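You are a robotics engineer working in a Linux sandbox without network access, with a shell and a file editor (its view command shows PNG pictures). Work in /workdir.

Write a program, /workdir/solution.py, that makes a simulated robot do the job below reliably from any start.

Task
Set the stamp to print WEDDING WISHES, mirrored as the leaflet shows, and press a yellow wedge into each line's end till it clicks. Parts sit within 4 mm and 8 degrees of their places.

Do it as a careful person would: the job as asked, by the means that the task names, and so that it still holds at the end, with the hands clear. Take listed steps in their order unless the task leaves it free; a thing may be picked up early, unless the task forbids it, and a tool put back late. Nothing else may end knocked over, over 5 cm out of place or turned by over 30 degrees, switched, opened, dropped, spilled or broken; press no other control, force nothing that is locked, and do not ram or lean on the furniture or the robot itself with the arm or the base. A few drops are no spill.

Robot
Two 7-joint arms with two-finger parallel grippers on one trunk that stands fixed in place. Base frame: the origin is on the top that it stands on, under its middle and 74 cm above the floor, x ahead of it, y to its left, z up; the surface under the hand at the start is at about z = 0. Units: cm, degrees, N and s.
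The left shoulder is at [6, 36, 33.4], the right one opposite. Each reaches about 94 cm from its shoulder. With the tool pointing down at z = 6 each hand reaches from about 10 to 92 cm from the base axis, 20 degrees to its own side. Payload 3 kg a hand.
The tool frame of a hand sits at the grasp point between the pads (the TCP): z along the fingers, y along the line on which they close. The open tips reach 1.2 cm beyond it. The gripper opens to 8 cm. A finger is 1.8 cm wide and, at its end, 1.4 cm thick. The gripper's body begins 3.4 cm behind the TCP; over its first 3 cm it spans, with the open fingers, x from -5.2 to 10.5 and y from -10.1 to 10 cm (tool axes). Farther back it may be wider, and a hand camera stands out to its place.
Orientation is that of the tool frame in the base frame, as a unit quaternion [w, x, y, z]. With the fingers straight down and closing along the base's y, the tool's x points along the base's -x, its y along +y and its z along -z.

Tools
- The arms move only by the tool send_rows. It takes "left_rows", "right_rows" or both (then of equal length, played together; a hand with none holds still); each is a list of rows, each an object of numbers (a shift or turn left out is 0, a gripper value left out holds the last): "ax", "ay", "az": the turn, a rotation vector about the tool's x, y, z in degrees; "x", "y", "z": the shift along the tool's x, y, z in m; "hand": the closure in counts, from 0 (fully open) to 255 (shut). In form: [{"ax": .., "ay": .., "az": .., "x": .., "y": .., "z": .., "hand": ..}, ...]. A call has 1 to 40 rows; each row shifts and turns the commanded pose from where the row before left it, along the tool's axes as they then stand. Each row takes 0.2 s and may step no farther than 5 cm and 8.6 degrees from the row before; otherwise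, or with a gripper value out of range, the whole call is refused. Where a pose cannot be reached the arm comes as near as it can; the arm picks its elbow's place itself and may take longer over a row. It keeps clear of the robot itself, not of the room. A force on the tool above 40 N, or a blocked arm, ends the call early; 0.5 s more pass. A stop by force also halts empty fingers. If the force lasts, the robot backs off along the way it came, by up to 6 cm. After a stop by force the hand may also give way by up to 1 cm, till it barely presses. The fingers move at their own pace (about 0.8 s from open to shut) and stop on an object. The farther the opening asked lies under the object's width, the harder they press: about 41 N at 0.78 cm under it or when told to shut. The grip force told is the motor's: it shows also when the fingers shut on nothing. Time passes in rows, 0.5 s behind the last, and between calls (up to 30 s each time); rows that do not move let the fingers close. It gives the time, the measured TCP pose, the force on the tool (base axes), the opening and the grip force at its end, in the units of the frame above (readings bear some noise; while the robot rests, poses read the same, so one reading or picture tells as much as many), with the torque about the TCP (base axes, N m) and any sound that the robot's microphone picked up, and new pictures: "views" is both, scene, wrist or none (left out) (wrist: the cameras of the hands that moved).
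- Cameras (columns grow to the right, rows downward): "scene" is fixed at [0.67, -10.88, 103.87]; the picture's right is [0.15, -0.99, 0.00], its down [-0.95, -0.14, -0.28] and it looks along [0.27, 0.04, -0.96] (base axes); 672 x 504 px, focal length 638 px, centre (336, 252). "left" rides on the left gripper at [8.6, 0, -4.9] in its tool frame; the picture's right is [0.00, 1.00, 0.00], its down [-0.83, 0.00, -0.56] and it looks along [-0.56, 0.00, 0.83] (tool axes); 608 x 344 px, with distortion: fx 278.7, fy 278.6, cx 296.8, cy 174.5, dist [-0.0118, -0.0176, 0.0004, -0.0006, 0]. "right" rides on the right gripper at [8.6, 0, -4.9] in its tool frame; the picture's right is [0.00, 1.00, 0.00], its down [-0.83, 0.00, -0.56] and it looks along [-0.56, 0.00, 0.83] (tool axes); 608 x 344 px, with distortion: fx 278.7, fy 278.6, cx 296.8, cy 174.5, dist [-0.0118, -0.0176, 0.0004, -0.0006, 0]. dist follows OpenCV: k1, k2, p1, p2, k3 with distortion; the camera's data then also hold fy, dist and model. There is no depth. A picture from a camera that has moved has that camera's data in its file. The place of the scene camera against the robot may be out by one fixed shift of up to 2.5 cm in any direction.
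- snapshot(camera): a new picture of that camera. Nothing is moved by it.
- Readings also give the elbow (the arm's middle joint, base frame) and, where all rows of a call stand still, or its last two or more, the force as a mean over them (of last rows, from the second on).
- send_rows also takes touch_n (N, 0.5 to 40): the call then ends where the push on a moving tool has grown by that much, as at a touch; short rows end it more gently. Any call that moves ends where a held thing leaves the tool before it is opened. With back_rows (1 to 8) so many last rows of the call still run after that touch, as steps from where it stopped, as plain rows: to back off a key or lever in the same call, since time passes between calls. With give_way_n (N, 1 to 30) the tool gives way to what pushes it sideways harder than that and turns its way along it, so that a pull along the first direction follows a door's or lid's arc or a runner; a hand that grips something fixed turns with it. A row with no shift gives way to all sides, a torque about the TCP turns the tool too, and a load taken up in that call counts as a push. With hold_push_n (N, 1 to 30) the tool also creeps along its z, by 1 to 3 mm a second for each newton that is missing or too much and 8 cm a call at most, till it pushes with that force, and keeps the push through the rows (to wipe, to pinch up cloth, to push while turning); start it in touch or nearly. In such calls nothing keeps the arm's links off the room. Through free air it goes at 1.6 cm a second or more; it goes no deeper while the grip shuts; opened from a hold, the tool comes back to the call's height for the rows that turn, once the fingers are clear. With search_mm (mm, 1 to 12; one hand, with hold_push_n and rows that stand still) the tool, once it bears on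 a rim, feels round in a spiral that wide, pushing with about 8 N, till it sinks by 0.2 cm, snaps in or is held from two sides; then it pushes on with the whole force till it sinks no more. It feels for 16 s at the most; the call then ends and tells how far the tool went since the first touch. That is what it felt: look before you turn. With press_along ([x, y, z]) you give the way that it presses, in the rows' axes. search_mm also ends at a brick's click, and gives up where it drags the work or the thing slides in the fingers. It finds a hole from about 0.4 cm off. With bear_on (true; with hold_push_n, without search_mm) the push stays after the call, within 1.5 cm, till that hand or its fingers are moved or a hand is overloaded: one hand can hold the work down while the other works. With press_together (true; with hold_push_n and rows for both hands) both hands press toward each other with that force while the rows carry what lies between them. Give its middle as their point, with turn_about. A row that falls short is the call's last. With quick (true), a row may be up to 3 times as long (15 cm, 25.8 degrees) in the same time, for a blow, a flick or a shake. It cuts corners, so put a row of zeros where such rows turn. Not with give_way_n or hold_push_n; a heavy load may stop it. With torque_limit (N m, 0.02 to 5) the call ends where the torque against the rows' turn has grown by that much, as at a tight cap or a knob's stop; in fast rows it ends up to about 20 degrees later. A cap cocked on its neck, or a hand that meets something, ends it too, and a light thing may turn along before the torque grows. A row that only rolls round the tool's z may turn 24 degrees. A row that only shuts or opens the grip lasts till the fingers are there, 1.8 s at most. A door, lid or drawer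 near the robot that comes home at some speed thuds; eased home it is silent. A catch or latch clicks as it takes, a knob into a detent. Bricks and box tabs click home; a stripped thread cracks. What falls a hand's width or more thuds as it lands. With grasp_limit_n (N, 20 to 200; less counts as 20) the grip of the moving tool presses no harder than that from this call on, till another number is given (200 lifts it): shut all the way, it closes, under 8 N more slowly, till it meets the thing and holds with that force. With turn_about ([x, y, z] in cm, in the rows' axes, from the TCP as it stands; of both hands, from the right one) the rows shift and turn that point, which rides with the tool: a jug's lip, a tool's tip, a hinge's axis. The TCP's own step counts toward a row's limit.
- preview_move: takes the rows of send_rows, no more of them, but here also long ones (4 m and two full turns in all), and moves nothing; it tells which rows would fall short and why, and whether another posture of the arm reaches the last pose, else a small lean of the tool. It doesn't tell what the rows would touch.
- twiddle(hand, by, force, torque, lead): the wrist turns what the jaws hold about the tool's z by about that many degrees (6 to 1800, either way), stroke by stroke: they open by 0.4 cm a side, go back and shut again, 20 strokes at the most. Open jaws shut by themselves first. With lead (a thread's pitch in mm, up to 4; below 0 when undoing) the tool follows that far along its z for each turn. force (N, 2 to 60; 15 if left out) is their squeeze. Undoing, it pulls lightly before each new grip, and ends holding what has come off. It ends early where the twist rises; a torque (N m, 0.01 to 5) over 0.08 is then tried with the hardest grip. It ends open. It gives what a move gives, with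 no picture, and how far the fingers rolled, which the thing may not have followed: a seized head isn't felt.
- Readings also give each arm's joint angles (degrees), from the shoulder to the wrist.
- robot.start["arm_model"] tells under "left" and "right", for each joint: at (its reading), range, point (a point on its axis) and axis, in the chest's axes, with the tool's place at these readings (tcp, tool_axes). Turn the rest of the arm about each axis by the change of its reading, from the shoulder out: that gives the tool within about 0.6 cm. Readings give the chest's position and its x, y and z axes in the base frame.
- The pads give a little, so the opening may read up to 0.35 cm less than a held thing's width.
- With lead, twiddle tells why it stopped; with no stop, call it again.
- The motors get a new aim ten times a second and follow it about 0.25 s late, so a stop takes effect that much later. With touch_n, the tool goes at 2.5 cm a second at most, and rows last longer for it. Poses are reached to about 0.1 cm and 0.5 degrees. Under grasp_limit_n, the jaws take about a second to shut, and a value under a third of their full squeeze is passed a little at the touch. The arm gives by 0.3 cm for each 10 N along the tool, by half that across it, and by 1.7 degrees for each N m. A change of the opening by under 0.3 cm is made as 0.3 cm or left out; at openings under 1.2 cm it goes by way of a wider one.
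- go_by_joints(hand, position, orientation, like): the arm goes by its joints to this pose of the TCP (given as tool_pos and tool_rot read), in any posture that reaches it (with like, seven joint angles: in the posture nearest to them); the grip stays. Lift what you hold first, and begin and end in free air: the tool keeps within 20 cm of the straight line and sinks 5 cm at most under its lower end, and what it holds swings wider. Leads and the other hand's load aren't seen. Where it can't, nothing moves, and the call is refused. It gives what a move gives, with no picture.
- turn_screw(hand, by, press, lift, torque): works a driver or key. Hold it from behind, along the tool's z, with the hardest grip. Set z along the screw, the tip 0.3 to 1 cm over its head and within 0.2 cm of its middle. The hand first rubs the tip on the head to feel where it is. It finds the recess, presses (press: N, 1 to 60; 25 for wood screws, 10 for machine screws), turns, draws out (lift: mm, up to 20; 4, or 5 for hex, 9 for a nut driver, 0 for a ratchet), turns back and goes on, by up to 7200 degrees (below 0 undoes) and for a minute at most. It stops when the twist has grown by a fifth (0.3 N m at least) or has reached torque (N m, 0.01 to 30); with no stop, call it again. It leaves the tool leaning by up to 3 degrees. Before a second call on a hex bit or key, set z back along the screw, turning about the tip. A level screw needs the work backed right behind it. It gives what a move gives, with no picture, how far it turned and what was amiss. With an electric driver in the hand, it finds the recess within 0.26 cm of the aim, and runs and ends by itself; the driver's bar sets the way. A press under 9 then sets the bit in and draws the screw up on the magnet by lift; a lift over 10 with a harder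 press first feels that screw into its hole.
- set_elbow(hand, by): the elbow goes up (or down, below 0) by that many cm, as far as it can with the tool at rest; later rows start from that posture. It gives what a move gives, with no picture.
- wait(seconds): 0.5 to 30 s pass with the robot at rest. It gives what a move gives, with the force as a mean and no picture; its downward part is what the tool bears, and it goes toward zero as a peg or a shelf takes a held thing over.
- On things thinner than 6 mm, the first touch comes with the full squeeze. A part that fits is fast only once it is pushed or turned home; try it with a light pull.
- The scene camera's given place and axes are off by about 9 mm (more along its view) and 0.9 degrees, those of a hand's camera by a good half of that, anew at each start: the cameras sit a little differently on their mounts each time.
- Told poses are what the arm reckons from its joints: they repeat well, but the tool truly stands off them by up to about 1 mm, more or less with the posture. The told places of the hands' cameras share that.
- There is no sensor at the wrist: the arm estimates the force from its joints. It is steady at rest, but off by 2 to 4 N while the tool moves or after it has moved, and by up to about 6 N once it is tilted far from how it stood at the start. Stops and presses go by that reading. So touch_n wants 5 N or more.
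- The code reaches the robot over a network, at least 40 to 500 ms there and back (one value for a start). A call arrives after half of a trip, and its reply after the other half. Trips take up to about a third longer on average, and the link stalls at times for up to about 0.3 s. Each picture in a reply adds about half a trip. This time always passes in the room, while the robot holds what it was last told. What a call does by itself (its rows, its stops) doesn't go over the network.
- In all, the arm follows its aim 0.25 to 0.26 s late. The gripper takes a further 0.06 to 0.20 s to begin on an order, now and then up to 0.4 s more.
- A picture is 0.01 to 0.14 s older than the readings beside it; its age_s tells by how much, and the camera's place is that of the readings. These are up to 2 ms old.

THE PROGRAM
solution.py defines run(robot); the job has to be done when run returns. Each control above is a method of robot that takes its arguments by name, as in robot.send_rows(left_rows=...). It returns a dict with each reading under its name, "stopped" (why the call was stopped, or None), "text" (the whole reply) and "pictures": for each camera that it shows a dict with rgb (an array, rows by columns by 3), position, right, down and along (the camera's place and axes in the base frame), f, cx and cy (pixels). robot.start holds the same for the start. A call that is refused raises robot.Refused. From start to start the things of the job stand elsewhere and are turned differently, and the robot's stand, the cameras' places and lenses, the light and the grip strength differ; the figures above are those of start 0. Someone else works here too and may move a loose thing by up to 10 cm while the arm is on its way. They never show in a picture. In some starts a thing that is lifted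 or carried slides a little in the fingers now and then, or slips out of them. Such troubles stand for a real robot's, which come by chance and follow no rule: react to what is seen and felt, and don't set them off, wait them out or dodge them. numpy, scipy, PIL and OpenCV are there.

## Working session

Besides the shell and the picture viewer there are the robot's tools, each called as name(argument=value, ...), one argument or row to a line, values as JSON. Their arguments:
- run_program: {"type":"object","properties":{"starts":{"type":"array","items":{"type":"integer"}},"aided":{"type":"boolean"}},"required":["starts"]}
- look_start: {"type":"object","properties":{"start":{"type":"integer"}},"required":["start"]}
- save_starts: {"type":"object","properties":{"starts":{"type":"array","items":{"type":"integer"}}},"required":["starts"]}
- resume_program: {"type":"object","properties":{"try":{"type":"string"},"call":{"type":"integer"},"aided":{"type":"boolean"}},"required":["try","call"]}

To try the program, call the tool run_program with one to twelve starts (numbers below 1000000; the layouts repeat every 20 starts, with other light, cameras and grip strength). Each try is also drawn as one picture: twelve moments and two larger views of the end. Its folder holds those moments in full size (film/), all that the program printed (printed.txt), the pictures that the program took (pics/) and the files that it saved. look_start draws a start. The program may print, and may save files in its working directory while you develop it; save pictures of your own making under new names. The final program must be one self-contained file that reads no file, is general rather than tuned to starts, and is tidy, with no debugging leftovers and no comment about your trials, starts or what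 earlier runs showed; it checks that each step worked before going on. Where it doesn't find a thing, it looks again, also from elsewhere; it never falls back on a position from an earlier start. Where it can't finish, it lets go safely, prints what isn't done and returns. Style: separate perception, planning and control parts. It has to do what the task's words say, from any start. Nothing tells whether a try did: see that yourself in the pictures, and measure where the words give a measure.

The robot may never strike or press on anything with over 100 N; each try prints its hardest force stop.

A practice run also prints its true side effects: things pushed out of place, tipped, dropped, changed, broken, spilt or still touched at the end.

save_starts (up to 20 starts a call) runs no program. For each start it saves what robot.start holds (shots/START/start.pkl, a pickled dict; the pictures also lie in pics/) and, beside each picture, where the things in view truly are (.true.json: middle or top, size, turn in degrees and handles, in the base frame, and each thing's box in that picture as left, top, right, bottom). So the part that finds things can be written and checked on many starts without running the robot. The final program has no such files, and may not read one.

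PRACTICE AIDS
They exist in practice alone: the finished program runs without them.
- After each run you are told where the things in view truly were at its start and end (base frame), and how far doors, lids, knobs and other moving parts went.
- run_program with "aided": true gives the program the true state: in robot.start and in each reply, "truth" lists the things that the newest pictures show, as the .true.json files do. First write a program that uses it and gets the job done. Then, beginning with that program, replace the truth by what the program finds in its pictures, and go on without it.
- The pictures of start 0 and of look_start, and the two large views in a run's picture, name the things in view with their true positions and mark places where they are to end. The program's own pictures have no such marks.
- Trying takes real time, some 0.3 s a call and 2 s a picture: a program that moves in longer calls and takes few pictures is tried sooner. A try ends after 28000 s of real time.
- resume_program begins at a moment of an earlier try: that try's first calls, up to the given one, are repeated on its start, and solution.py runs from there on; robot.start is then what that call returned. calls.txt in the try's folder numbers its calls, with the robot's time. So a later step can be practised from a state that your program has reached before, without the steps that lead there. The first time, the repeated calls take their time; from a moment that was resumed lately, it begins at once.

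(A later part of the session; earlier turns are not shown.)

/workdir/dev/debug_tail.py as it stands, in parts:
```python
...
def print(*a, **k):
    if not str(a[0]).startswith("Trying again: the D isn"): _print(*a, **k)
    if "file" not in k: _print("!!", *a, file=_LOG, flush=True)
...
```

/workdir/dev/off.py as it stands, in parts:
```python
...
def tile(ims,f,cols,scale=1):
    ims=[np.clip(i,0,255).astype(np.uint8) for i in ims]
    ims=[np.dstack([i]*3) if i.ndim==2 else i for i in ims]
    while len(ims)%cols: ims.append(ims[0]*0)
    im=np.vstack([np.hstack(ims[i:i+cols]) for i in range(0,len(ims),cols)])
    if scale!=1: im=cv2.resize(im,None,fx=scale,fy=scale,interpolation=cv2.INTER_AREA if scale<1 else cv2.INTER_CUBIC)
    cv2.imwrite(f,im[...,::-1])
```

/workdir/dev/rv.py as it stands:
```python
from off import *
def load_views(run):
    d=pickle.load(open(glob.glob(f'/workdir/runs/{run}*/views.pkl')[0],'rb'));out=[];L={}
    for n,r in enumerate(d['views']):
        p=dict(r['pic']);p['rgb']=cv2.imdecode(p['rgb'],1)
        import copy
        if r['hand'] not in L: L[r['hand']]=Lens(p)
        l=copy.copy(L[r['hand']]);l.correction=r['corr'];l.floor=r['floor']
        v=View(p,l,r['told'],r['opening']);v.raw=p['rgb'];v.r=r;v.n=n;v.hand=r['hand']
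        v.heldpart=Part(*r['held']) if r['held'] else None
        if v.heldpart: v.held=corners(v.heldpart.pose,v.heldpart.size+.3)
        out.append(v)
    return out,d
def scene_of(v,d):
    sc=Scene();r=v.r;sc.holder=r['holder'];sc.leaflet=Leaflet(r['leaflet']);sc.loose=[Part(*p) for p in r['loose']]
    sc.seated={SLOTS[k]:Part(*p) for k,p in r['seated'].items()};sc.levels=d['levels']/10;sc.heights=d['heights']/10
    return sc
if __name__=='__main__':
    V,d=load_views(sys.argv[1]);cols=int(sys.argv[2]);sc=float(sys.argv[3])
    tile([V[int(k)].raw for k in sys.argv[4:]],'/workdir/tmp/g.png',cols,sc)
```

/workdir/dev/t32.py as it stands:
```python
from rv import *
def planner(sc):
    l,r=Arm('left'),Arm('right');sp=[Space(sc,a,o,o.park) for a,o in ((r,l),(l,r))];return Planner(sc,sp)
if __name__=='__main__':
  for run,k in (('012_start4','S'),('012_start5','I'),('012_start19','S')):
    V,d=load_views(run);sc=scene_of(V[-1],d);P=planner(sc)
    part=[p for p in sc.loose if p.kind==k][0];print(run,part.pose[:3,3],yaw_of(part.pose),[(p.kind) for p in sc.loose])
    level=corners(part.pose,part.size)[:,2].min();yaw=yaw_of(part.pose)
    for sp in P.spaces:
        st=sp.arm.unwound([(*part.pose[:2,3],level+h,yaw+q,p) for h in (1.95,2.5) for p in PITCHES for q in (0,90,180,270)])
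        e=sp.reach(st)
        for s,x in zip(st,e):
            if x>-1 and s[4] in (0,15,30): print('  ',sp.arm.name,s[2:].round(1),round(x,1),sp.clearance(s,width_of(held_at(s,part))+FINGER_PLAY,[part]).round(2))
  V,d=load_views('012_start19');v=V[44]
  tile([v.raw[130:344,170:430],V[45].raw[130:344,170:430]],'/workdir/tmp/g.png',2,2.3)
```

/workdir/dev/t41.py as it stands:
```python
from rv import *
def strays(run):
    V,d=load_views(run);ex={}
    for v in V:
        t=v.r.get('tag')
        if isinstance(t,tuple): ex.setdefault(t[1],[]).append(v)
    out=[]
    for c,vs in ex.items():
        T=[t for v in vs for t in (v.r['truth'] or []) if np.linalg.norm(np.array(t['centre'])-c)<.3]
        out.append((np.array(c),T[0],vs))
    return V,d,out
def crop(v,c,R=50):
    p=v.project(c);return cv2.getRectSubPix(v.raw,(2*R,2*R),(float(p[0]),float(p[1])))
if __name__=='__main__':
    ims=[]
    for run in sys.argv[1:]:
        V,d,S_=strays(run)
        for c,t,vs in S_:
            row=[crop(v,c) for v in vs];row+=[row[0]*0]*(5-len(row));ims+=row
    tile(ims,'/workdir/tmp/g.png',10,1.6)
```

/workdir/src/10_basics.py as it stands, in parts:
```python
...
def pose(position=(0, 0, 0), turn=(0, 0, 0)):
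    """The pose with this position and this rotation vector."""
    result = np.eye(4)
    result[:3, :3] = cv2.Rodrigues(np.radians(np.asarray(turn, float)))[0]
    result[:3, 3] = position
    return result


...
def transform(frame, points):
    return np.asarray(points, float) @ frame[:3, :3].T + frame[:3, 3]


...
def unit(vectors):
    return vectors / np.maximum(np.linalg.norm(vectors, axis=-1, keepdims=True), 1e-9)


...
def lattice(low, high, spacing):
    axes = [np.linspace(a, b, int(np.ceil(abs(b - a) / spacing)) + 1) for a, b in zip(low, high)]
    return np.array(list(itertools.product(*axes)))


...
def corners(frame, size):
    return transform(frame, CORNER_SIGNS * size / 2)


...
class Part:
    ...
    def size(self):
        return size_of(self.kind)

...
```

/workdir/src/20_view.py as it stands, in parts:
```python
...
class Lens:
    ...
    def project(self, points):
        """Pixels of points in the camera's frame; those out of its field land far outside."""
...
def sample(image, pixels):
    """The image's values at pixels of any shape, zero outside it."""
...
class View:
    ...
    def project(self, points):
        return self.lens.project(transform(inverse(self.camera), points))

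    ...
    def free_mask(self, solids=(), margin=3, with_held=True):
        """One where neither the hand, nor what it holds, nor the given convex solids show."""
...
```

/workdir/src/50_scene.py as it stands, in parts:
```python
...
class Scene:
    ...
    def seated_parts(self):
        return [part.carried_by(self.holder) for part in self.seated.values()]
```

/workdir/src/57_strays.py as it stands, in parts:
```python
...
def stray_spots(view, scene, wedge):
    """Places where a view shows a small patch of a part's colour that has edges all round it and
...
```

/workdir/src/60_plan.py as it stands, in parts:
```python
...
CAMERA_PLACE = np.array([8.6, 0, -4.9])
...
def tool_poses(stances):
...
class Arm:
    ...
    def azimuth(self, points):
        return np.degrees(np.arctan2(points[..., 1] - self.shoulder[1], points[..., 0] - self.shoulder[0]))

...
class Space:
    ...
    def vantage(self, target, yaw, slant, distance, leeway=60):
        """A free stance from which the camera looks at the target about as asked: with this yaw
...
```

View /workdir/tmp/g.png

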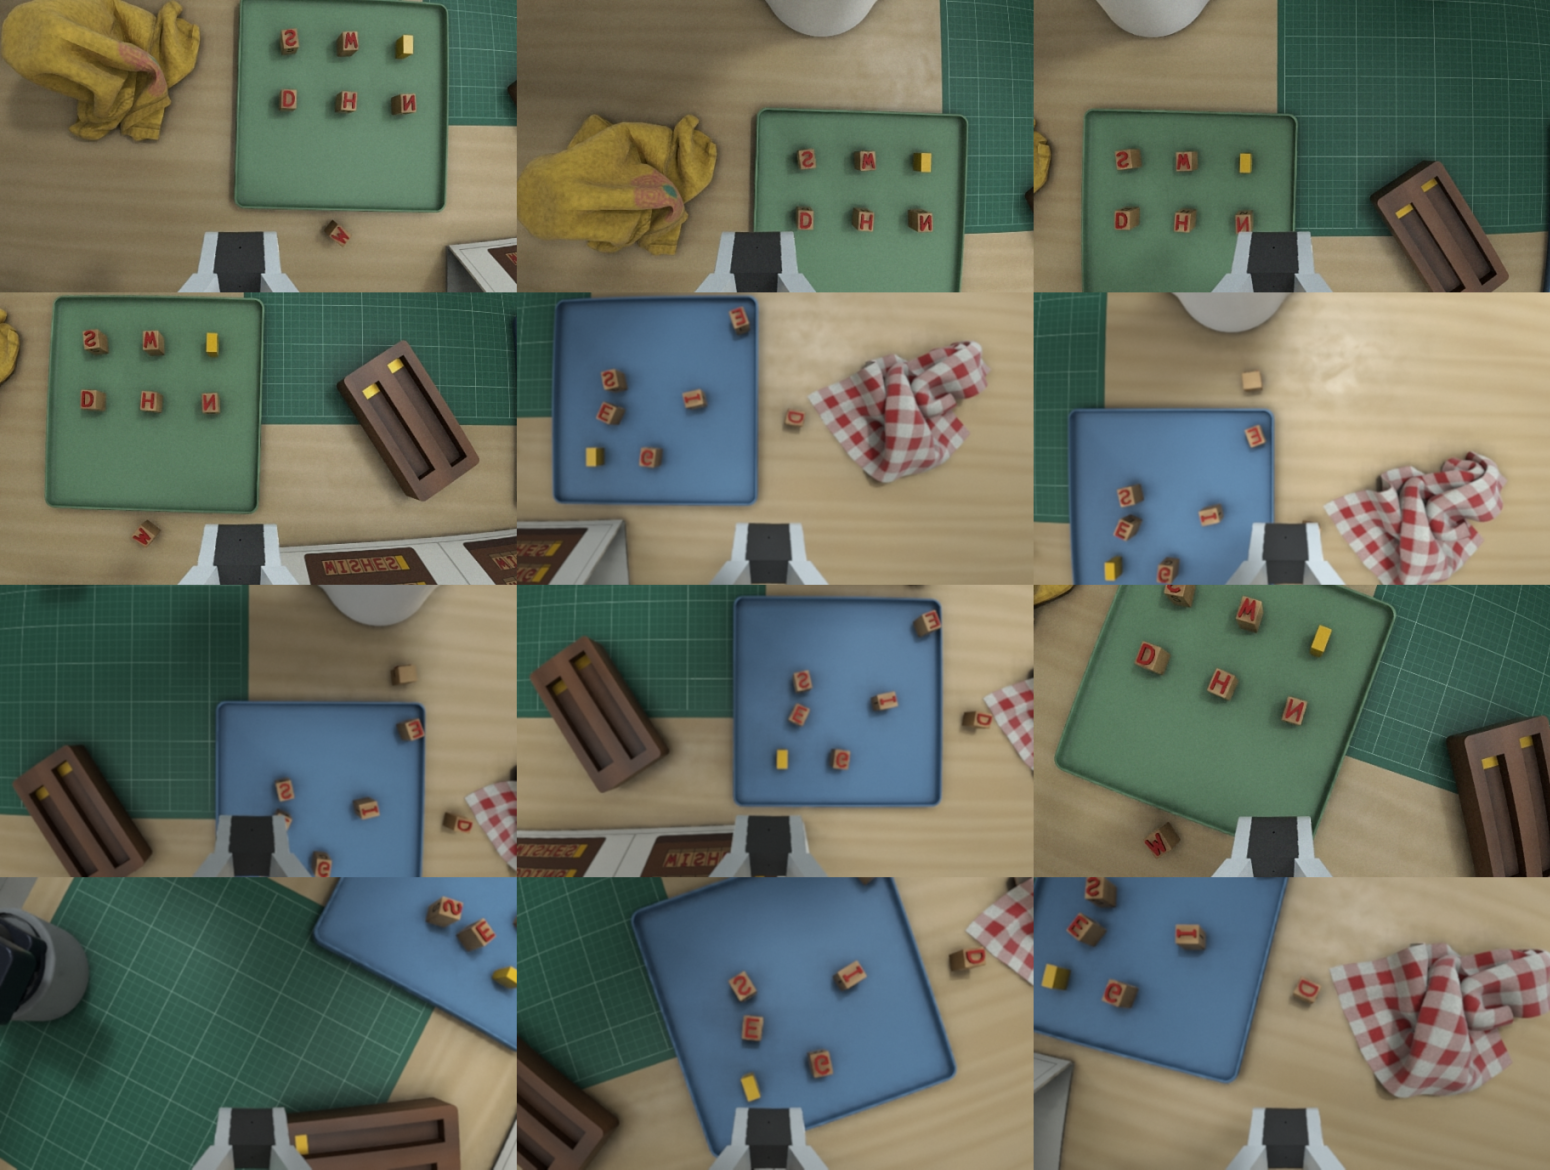

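```bash
cd /workdir/dev; cat > t51.py <<'E'
from t32 import *
V,d=load_views('019_start227')
sc=scene_of(V[30],d);P=planner(sc);sp=P.spaces[1]
for tg in ((19.6,38.8,1),(17,30,1),(15,45,1),(16,10,1),(15,0,1),(46,0,1),(52,-32,1),(40,60,1),(25,60,1)):
  tg=np.array(tg,float);print(tg)
  for sp in P.spaces:
    if tg[1]*sp.arm.side<-12: continue
    out=[]
    for yaw,sl,di in ((0, 0, 17), (-90, 42, 14), (0, 42, 14), (90, 42, 14), (180, 42, 14),(0,-28,20),(-70,-28,20),(70,-28,20),(-50,25,20),(50,25,20)):
        st=sp.vantage(tg,sp.arm.azimuth(tg)+yaw,sl,di,30)
        if st is None: out.append('-');continue
        eye=transform(tool_poses(st),CAMERA_PLACE)-tg
        out.append('%d/%d/%d'%(np.degrees(np.arctan2(eye[1],eye[0])),np.degrees(np.arccos(eye[2]/np.linalg.norm(eye))),np.linalg.norm(eye)))
    print('  ',sp.arm.name,out)
E
python3 t51.py
```

```text
[19.6 38.8  1. ]
   left ['0/0/17', '-', '-', '-', '-', '11/27/20', '-58/27/19', '51/17/20', '-', '-']
[17. 30.  1.]
   left ['-28/10/17', '-', '-', '-', '-', '-28/27/19', '-83/27/19', '41/27/20', '-', '-']
[15. 45.  1.]
   left ['45/10/17', '-', '-', '-', '-', '30/27/19', '-25/27/20', '-', '-', '-']
[16. 10.  1.]
   right ['0/0/17', '-', '-', '-12/52/17', '47/62/17', '47/27/20', '7/27/20', '162/37/23', '-167/14/19', '-37/35/23']
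   left ['180/0/17', '21/51/13', '-', '-', '-38/52/17', '-68/27/20', '-', '1/27/20', '-', '161/14/19']
[15.  0.  1.]
   right ['90/0/17', '-', '-', '-14/42/17', '45/52/17', '60/27/19', '5/27/19', '-', '-', '-54/35/20']
   left ['14/0/17', '14/42/17', '-', '-', '-45/52/17', '-60/27/19', '-', '-5/27/19', '54/35/20', '-']
[46.  0.  1.]
   right ['-138/10/20', '146/42/14', '-138/42/14', '-48/42/14', '41/31/13', '-', '-', '111/27/20', '171/25/20', '-88/25/20']
   left ['138/10/20', '63/42/14', '138/42/14', '-146/42/14', '-41/31/13', '-', '-111/27/20', '-', '88/25/20', '-171/25/20']
[ 52. -32.   1.]
   right ['-175/19/17', '94/31/13', '-175/42/17', '-85/42/14', '4/42/14', '-', '-80/27/19', '104/8/23', '134/25/20', '-125/25/20']
[40. 60.  1.]
   left ['-', '-', '-114/42/17', '-84/42/14', '-', '-', '-49/27/20', '-', '150/14/19', '-94/24/19']
[25. 60.  1.]
   left ['-', '-', '-113/31/13', '-68/32/14', '-', '-', '-18/27/20', '-', '151/14/19', '-78/25/20']
```

```bash
cd /workdir; for r in 019_start222 019_start228; do echo == $r; grep -n "^> \(examine\|search\|seat\|set_down\|find_holder\)\|identify_stray\|^!!\|DROP" runs/$r/log.txt | sed 's/(view[^)]*)//; s/\[[0-9.]*s\]//' | cut -c1-110 | awk '{k=$0; sub(/^[0-9]*:/,"",k); if (k==p) c++; else {if (c) printf " x%d", c+1; printf "\n%s",$0; c=0}; p=k}' | grep -v "> seat"; done
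```

```text
== 019_start222

214:DROP D h [27.95, 7.24, 0.0]
215:> search 
225:> examine_spots   False 0.17
243:  = identify_stray  D[27.65, 7.76, 3.38] turn[25.2, -71.6, -101.0] s0.72 
244:> examine_spots   True 0.17
266:> set_down  [40.0, 0.0, 2.6, 150.0, 0.0]
272:> search 
283:> examine_spots   False 0.17
301:  = identify_stray  D[39.17, 0.28, 1.09] turn[61.0, -80.9, -80.9] s0.59 
302:> examine_spots   True 0.17
313:> set_down  [40.0, 0.0, 1.75, 90.0, 0.0]
330:> set_down  [40.0, 0.0, 2.58, 120.0, -25.0]
337:> search 
450:> set_down  [40.0, 3.0, 1.94, 0.0, 15.0]
514:DROP W t [35.12, -14.67, 0.0]
515:> search 
525:> examine_spots   False 0.17
549:  = identify_stray  W[37.25, -14.05, 1.66] turn[89.1, -89.7, 53.9] s0.66 
550:> examine_spots   True 0.17
569:> set_down  [40.0, 3.0, 2.41, -120.0, -25.0]
576:> search 
586:> examine_spots   False 0.17
607:  = identify_stray  W[38.96, 1.09, 0.9] turn[91.8, 51.3, -91.8] s0.57 
608:> examine_spots   True 0.17
630:> set_down  [40.0, -3.0, 1.75, 0.0, 0.0]
655:> set_down  [40.0, 3.0, 2.25, -120.0, -25.0]
662:> search 
716:> set_down  [34.0, 15.0, 2.5, 180.0, -25.0]
766:> set_down  [40.0, 3.0, 1.94, 60.0, 15.0]
833:DROP H h [28.88, 0.18, 0.0]
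834:> search 
844:> examine_spots   False 0.17
862:  = identify_stray  None 
863:> examine_spots   True 0.17
911:> examine_spots   False 0.12
921:  = identify_stray  None  x5
1011:> examine_spots   True 0.12
1061:> examine_spots   False 0.05
1081:  = identify_stray  H[29.12, 0.76, 4.59] turn[-39.5, 31.2, -113.5] s0.84 
1082:> examine_spots   True 0.05
1096:> set_down  [40.0, 0.0, 2.68, -30.0, 0.0]
1102:> search 
1152:> set_down  [40.0, 3.0, 3.0, -60.0, 45.0]
1222:DROP S h [31.91, -0.55, 0.0]
1223:> search 
1234:> examine_spots   False 0.17
1235:> examine_spots   True 0.17
1282:> examine_spots   False 0.12
1302:  = identify_stray  None  x4
1363:> examine_spots   True 0.12
1414:> examine_spots   False 0.05
1435:  = identify_stray  None  x14
1702:> examine_spots   True 0.05
1703:!! Stopping: can't find: S
1710:!! seated 12 views 276 real 2743s
== 019_start228

95:> set_down  [40.0, -3.0, 2.52, 0.0, 30.0]
225:> set_down  [40.0, -3.0, 1.94, -60.0, 15.0]
289:> set_down  [40.0, -3.0, 2.04, 0.0, 30.0]
342:DROP N h [38.23, -12.7, 0.0]
343:> search 
353:> examine_spots   False 0.17
379:  = identify_stray  None 
380:> examine_spots   True 0.17
434:> examine_spots   False 0.12
451:  = identify_stray  None  x12
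686:> examine_spots   True 0.12
737:> examine_spots   False 0.05
754:  = identify_stray  None  x2
796:  = identify_stray  N[37.6, -12.11, 5.09] turn[0.0, -0.0, 130.4] s0.51 
797:> examine_spots   True 0.05
808:> set_down  [40.0, -3.0, 1.75, -150.0, 0.0]
864:> set_down  [40.0, -3.0, 1.75, -30.0, 0.0]
925:DROP W h [31.5, -9.42, 0.0]
926:> search 
936:> examine_spots   False 0.17
952:  = identify_stray  W[30.67, -11.67, 2.96] turn[74.8, -145.6, 7.0] s0.76 
953:> examine_spots   True 0.17
974:> set_down  [40.0, -3.0, 2.45, -120.0, 0.0]
980:> search 
990:> examine_spots   False 0.17
1017:  = identify_stray  None 
1038:  = identify_stray  W[39.74, -3.31, 1.04] turn[156.6, 88.7, -0.0] s0.64 
1039:> examine_spots   True 0.17
1058:> set_down  [46.0, -3.0, 2.38, -150.0, 45.0]
1065:> search 
1076:> examine_spots   False 0.17
1101:  = identify_stray  None  x2
1119:> examine_spots   True 0.17
1175:> examine_spots   False 0.12
1192:  = identify_stray  None  x12
1426:> examine_spots   True 0.12
1478:> examine_spots   False 0.05
1495:  = identify_stray  None 
1518:  = identify_stray  W[46.91, -2.39, 0.86] turn[-24.4, 87.6, 24.4] s0.68 
1519:> examine_spots   True 0.05
1536:> set_down  [43.0, -3.0, 2.61, -150.0, 30.0]
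1553:> set_down  [31.0, -21.0, 1.75, -0.0, 0.0]
1572:> set_down  [46.0, -3.0, 2.44, -150.0, 45.0]
1580:> search 
1596:> set_down  [43.0, -3.0, 2.52, -150.0, 30.0]
1652:> set_down  [40.0, -3.0, 1.75, 120.0, 0.0]
1714:DROP S t [38.37, 20.41, 0.0]
1715:> search 
1734:> set_down  [40.0, -3.0, 2.04, 30.0, 30.0]
1795:DROP H h [37.53, -15.66, 0.0]
1796:> search 
1807:> examine_spots   False 0.17
1808:> examine_spots   True 0.17
1854:> examine_spots   False 0.12
1865:  = identify_stray  None  x12
2103:> examine_spots   True 0.12
2160:> examine_spots   False 0.05
2171:  = identify_stray  None  x13
2408:> examine_spots   True 0.05
2409:!! Stopping: can't find: H
2414:!! seated 10 views 436 real 4084s
```

```bash
cd /workdir; sed -n '862p;1081p' runs/019_start222/log.txt | cut -c1-200; sed -n '1223,1235p' runs/019_start222/log.txt | grep view | cut -c1-100;  sed -n '379p;796p;1101p;1118p;1518p' runs/019_start228/log.txt | cut -c1-200;  sed -n '1796,1808p' runs/019_start228/log.txt | grep view | cut -c1-100
```

```text
  = identify_stray (view94, view97, view98, view99, view100, view101) None [1.5s]
  = identify_stray (view139, view149, view150, view151, view152, view153) H[29.12, 0.76, 4.59] turn[-39.5, 31.2, -113.5] s0.84 [1.7s]
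    view164 left held None
    view165 left held None
    view166 left held None
> examine_spots  (view164, view165, view166) False 0.17
> examine_spots  (view164, view165, view166) True 0.17
  = identify_stray (view39, view40, view41, view42, view43, view44) None [1.4s]
  = identify_stray (view123, view134, view135, view136, view137, view138) N[37.6, -12.11, 5.09] turn[0.0, -0.0, 130.4] s0.51 [1.5s]
  = identify_stray (view173, view174, view175, view176, view177, view178) None [1.6s]
  = identify_stray (view171, view179, view180, view181, view182, view183) None [1.7s]
  = identify_stray (view262, view270, view271, view272, view273, view274) W[46.91, -2.39, 0.86] turn[-24.4, 87.6, 24.4] s0.68 [1.7s]
    view294 right held None
    view295 right held None
    view296 right held None
> examine_spots  (view294, view295, view296) False 0.17
> examine_spots  (view294, view295, view296) True 0.17
```

```bash
cd /workdir/dev; cat > t52.py <<'E'
from t41 import *
ims=[]
V,d=load_views('019_start222')
for ks,c in (((94,97,98,99,100,101),(29.1,.76,4.6)),((164,165,166,164,165,166),(31.9,-.55,5))):
    ims+=[crop(V[k],np.array(c),65) for k in ks]
for k in (101,166): print([ (t['name'],t['centre'],t.get('yaw'),t.get('tilt')) for t in V[k].r['truth'] if t['centre'][2]>3.1])
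V,d=load_views('019_start228')
for ks,c in (((39,40,41,42,43,44),(37.6,-12.1,5.1)),((173,174,175,176,177,178),(46.9,-2.4,.9)),((171,179,180,181,182,183),(46.9,-2.4,.9)),((294,295,296,294,295,296),(37.5,-15.6,5))):
    ims+=[crop(V[k],np.array(c),65) for k in ks]
for k in (44,296): print([ (t['name'],t['centre'],t.get('yaw'),t.get('tilt')) for t in V[k].r['truth'] if t['centre'][2]>3.1])
tile(ims,'/workdir/tmp/g.png',6,1.9)
E
python3 t52.py
```

```text
[('letter h block', [29.1, 0.8, 4.6], 63.0, 37)]
[('letter s block', [31.3, 0.3, 5.1], 38.0, 0)]
[('letter n block', [37.7, -12.1, 5.1], -49.0, 0), ('stamp leaflet', [61.4, -11.0, 13.3], -90.0, 0)]
[('letter h block', [37.6, -15.8, 5.1], -16.0, 0)]
```

View /workdir/tmp/g.png

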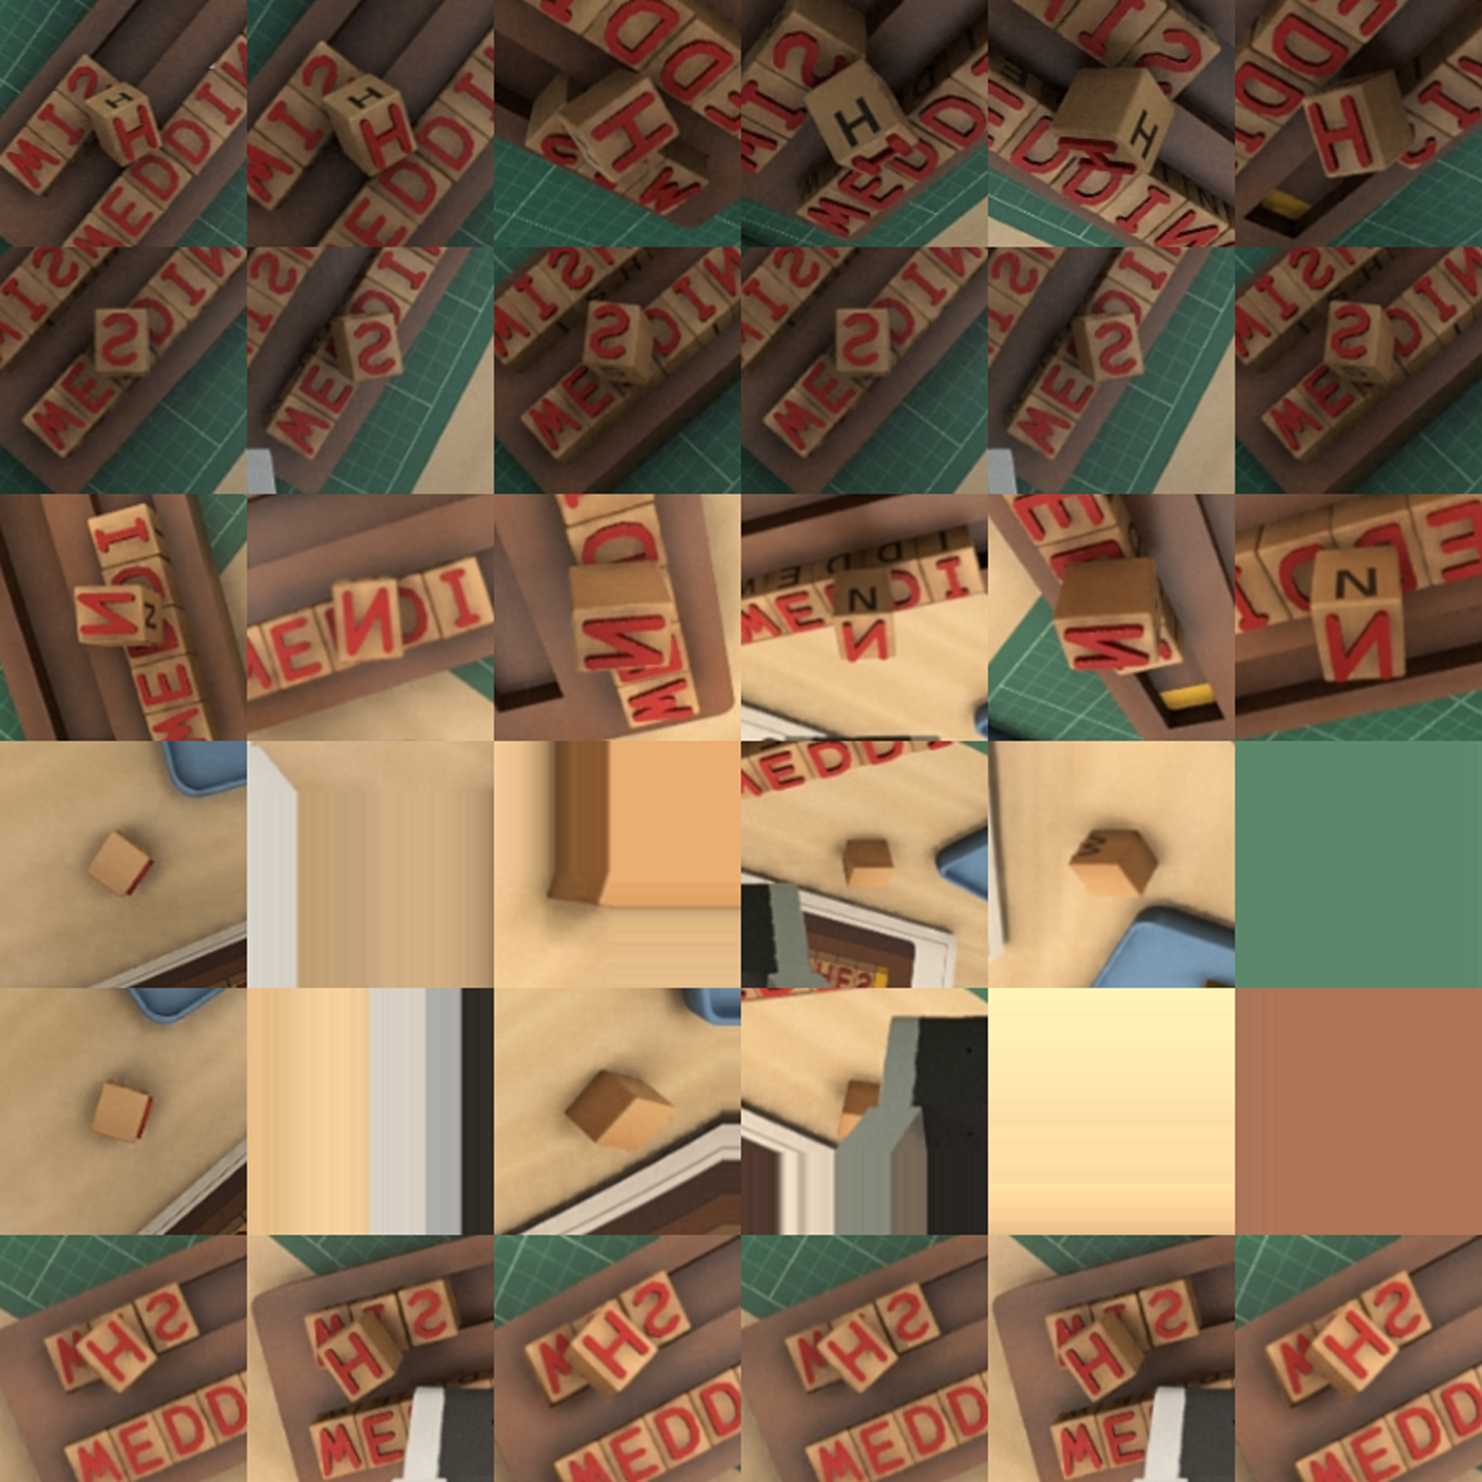

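```bash
cd /workdir/dev; cat t42.py | head -40; cat > t53.py <<'E'
from t41 import *
V,d=load_views('019_start228')
for k in (171,172,173):
    sc=scene_of(V[k],d);print(k,V[k].eye.round(1),[(round(float(c),2),p[:2].round(1).tolist()) for c,p in stray_spots(V[k],sc,False)][:8])
tile([V[k].raw for k in (171,172,173)],'/workdir/tmp/g.png',2,1.2)
E
python3 t53.py
```

```text
from t41 import *
def truth_parts(v): return [t for t in v.r['truth'] if 'block' in t['name'] or 'wedge' in t['name']]
def cases():
    for run in ['017_start211','017_start212','017_start214','017_start216']:
        V,d=load_views(run);yield run,d,[v for v in V if v.r.get('tag')=='search']
    for run,first in (('017_start207',17),('017_start213',20),('018_start117',28)):
        V,d=load_views(run);yield run,d,V[first:]
if __name__=='__main__':
  bad=[];good=[]
  for run,d,vs in cases():
    best={}
    for v in vs:
        sc=scene_of(v,d);T=truth_parts(v)
        unknown=[t for t in T if not any(np.linalg.norm(p.pose[:3,3]-t['centre'])<.8 for p in sc.loose+sc.seated_parts())]
        for wedge in (0,1):
            t0=time.time();sp=stray_spots(v,sc,wedge);dt=time.time()-t0
            for t in unknown:
                if ('wedge' in t['name'])==wedge:
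                    px=v.project(np.array(t['centre']))
                    if sample(v.free_mask(margin=20),px[None])[0]>.99: best.setdefault((t['name'][7:10],*t['centre']),[]).append(round(max([s for s,p in sp if np.linalg.norm(v.project(p)-px)<20]+[0]),2))
            for s,p in sp:
                if not any(np.linalg.norm(v.project(p)-v.project(np.array(t['centre'])))<20 for t in unknown if ('wedge' in t['name'])==wedge): bad.append((s,wedge,crop(v,p,32)))
    print(run,len(vs),round(dt,2),best)
  bad.sort(key=lambda b:-b[0]);print(len(bad),[(round(b[0],2),b[1]) for b in bad[:80:4]])
  tile([b[2] for b in bad[:80]],'/workdir/tmp/g.png',16,1.5)
171 [45.   0.6 23.9] [(0.21, [37.3, -18.2]), (0.18, [29.3, -12.5]), (0.16, [43.8, -12.7]), (0.15, [32.3, -4.7]), (0.12, [46.8, -2.1]), (0.08, [39.1, -21.9]), (0.08, [39.1, -8.6]), (0.07, [45.0, -21.9])]
172 [39.2 -2.3 24.3] [(0.2, [38.1, -18.4]), (0.15, [45.6, -3.1]), (0.14, [29.6, -12.5]), (0.11, [51.4, 4.2]), (0.1, [51.2, -0.9]), (0.09, [38.6, -8.8]), (0.07, [50.7, 7.5]), (0.07, [30.2, -5.8])]
173 [46.3  1.5 25.6] [(0.23, [37.4, -18.4]), (0.17, [43.6, -12.6]), (0.14, [70.5, 15.0]), (0.14, [71.6, 12.5]), (0.11, [47.5, -1.4]), (0.09, [39.1, -8.6]), (0.06, [45.9, -22.0]), (0.06, [42.4, -22.2])]
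```

View /workdir/tmp/g.png

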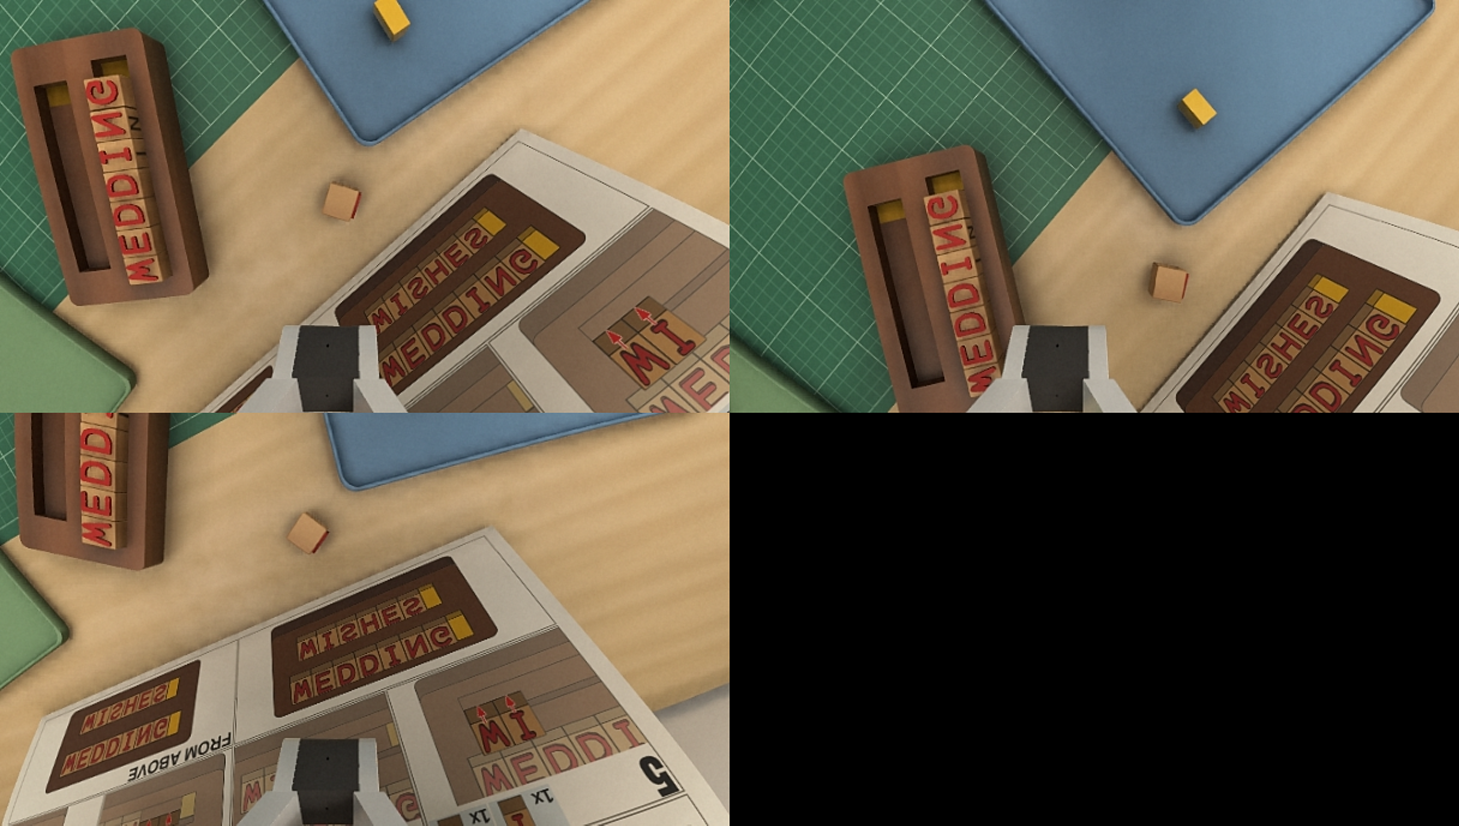

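```bash
cd /workdir/dev; cat > t54.py <<'E'
from t41 import *
runs=sorted(glob.glob('/workdir/runs/01[89]_*'))
for r in runs:
    r=r.split('/')[-1]
    V,d=load_views(r)
    out={}
    for v in V[18::4]:
        sc=scene_of(v,d)
        if sc.holder is None: continue
        R,G,B=cv2.split(v.rgb);gb=(G-B)/(G+B+20);tint=v.redness-.6*gb
        solids=[corners(p.pose,p.size+.3) for p in sc.loose+sc.seated_parts()]
        fm=v.free_mask(solids)
        pts=transform(sc.holder,np.vstack([lattice((-7,3.6,2.7),(7,3.9,2.7),.3),lattice((-7,-3.9,2.7),(7,-3.6,2.7),.3),lattice((-7,-.4,2.7),(7,.4,2.7),.3)]))
        px=v.project(pts);ok=sample(fm,px)>.99
        if ok.sum()>50: out.setdefault('h',[]).append(np.c_[sample(tint,px),sample(v.redness,px),sample(G,px)][ok])
        for p in sc.loose:
            if p.kind=='wedge' or not p.upright: continue
            if sample(v.free_mask(margin=25),v.project(p.pose[:3,3])[None])[0]<.99: continue
            for ax,sg in ((0,1),(0,-1),(1,1),(1,-1),(2,1)):
                n=p.pose[:3,ax]*sg
                if unit(v.eye-p.pose[:3,3])@n<.45: continue
                if ax==2:
                    if p.kind!='I': continue
                    q=np.array([(x,y,.92) for x in (-.6,.6) for y in (-.3,0,.3)])
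                else:
                    q=lattice(-.25*p.size,.25*p.size,.4);q[:,ax]=sg*p.size[ax]/2
                px=v.project(transform(p.pose,q))
                out.setdefault('t' if ax==2 else 's',[]).append(np.median(np.c_[sample(tint,px),sample(v.redness,px),sample(G,px)],0)[None])
    print(r[4:],*[k+' '+' '.join('%.2f..%.2f'%tuple(np.percentile(np.vstack(x)[:,j],[5,95])) for j in (0,1))+' G%d..%d |'%tuple(np.percentile(np.vstack(x)[:,2],[5,95])) for k,x in sorted(out.items())])
E
python3 t54.py
```

```text
start109 h 0.07..0.09 0.13..0.19 G46..76 | s -0.06..0.02 0.06..0.14 G27..70 | t 0.01..0.01 0.11..0.12 G66..95 |
start111 h 0.06..0.09 0.12..0.17 G45..82 | s -0.03..0.04 0.09..0.12 G49..75 | t 0.04..0.04 0.14..0.14 G103..103 |
start112 h 0.05..0.08 0.11..0.16 G36..53 | s -0.05..0.04 0.08..0.16 G31..65 | t 0.03..0.03 0.13..0.14 G81..108 |
start113 h 0.06..0.09 0.11..0.15 G55..69 | s -0.03..0.03 0.08..0.13 G44..90 | t 0.02..0.03 0.08..0.11 G64..193 |
start114 h 0.06..0.08 0.11..0.16 G43..96 | s -0.03..0.02 0.09..0.14 G46..71 | t 0.03..0.03 0.13..0.13 G112..112 |
start115 h 0.05..0.09 0.07..0.16 G62..113 | s -0.09..0.01 0.03..0.10 G46..93 | t 0.01..0.01 0.08..0.10 G125..160 |
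start116 h 0.05..0.08 0.09..0.14 G37..80 | s -0.06..0.02 0.06..0.09 G42..66 | t 0.02..0.02 0.11..0.11 G79..79 |
start117 h 0.07..0.10 0.12..0.18 G57..89 | s -0.02..0.03 0.12..0.15 G41..53 | t 0.03..0.03 0.14..0.15 G94..98 |
start118 h 0.07..0.09 0.11..0.17 G42..80 | s -0.11..0.02 0.00..0.12 G39..94 | t 0.11..0.11 0.20..0.20 G91..91 |
start120 h 0.06..0.09 0.09..0.16 G44..85 | s -0.02..0.02 0.10..0.14 G41..89 |
start121 h 0.04..0.11 0.09..0.19 G43..110 | s -0.05..0.06 0.07..0.15 G43..67 | t 0.06..0.07 0.17..0.18 G103..104 |
start126 h 0.07..0.09 0.12..0.16 G41..80 | s -0.16..-0.00 -0.09..0.12 G42..128 | t 0.02..0.03 0.12..0.13 G85..87 |
start116 h 0.06..0.08 0.10..0.14 G38..71 | s -0.06..0.02 0.06..0.09 G40..66 | t 0.02..0.02 0.11..0.11 G76..76 |
start117 h 0.07..0.10 0.13..0.19 G46..84 | s -0.03..0.03 0.11..0.14 G45..73 | t 0.04..0.04 0.15..0.15 G83..83 |
start213 h 0.05..0.08 0.10..0.16 G51..100 | s -0.04..0.02 0.09..0.15 G55..95 | t 0.00..0.00 0.11..0.11 G173..173 |
start221 h 0.06..0.09 0.10..0.16 G67..99 | s -0.06..0.03 0.06..0.11 G44..77 | t 0.04..0.04 0.13..0.13 G110..110 |
start222 h 0.05..0.09 0.09..0.15 G44..77 | s -0.05..0.02 0.06..0.13 G38..81 | t 0.02..0.04 0.09..0.12 G111..114 |
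start223 h 0.07..0.11 0.11..0.18 G50..89 | s -0.04..0.04 0.07..0.15 G50..98 | t 0.02..0.05 0.10..0.15 G127..164 |
start224 h -0.25..0.08 -0.21..0.15 G59..110 | s -0.16..0.00 -0.10..0.12 G46..83 |
start225 h 0.07..0.10 0.10..0.17 G40..77 | s -0.04..0.03 0.07..0.13 G40..77 |
start227 h 0.05..0.07 0.09..0.14 G53..83 | s -0.06..0.02 0.06..0.13 G43..79 | t 0.01..0.01 0.09..0.09 G127..131 |
start228 h 0.07..0.10 0.12..0.19 G61..111 | s -0.02..0.04 0.10..0.18 G51..94 | t 0.02..0.03 0.13..0.14 G134..146 |
```

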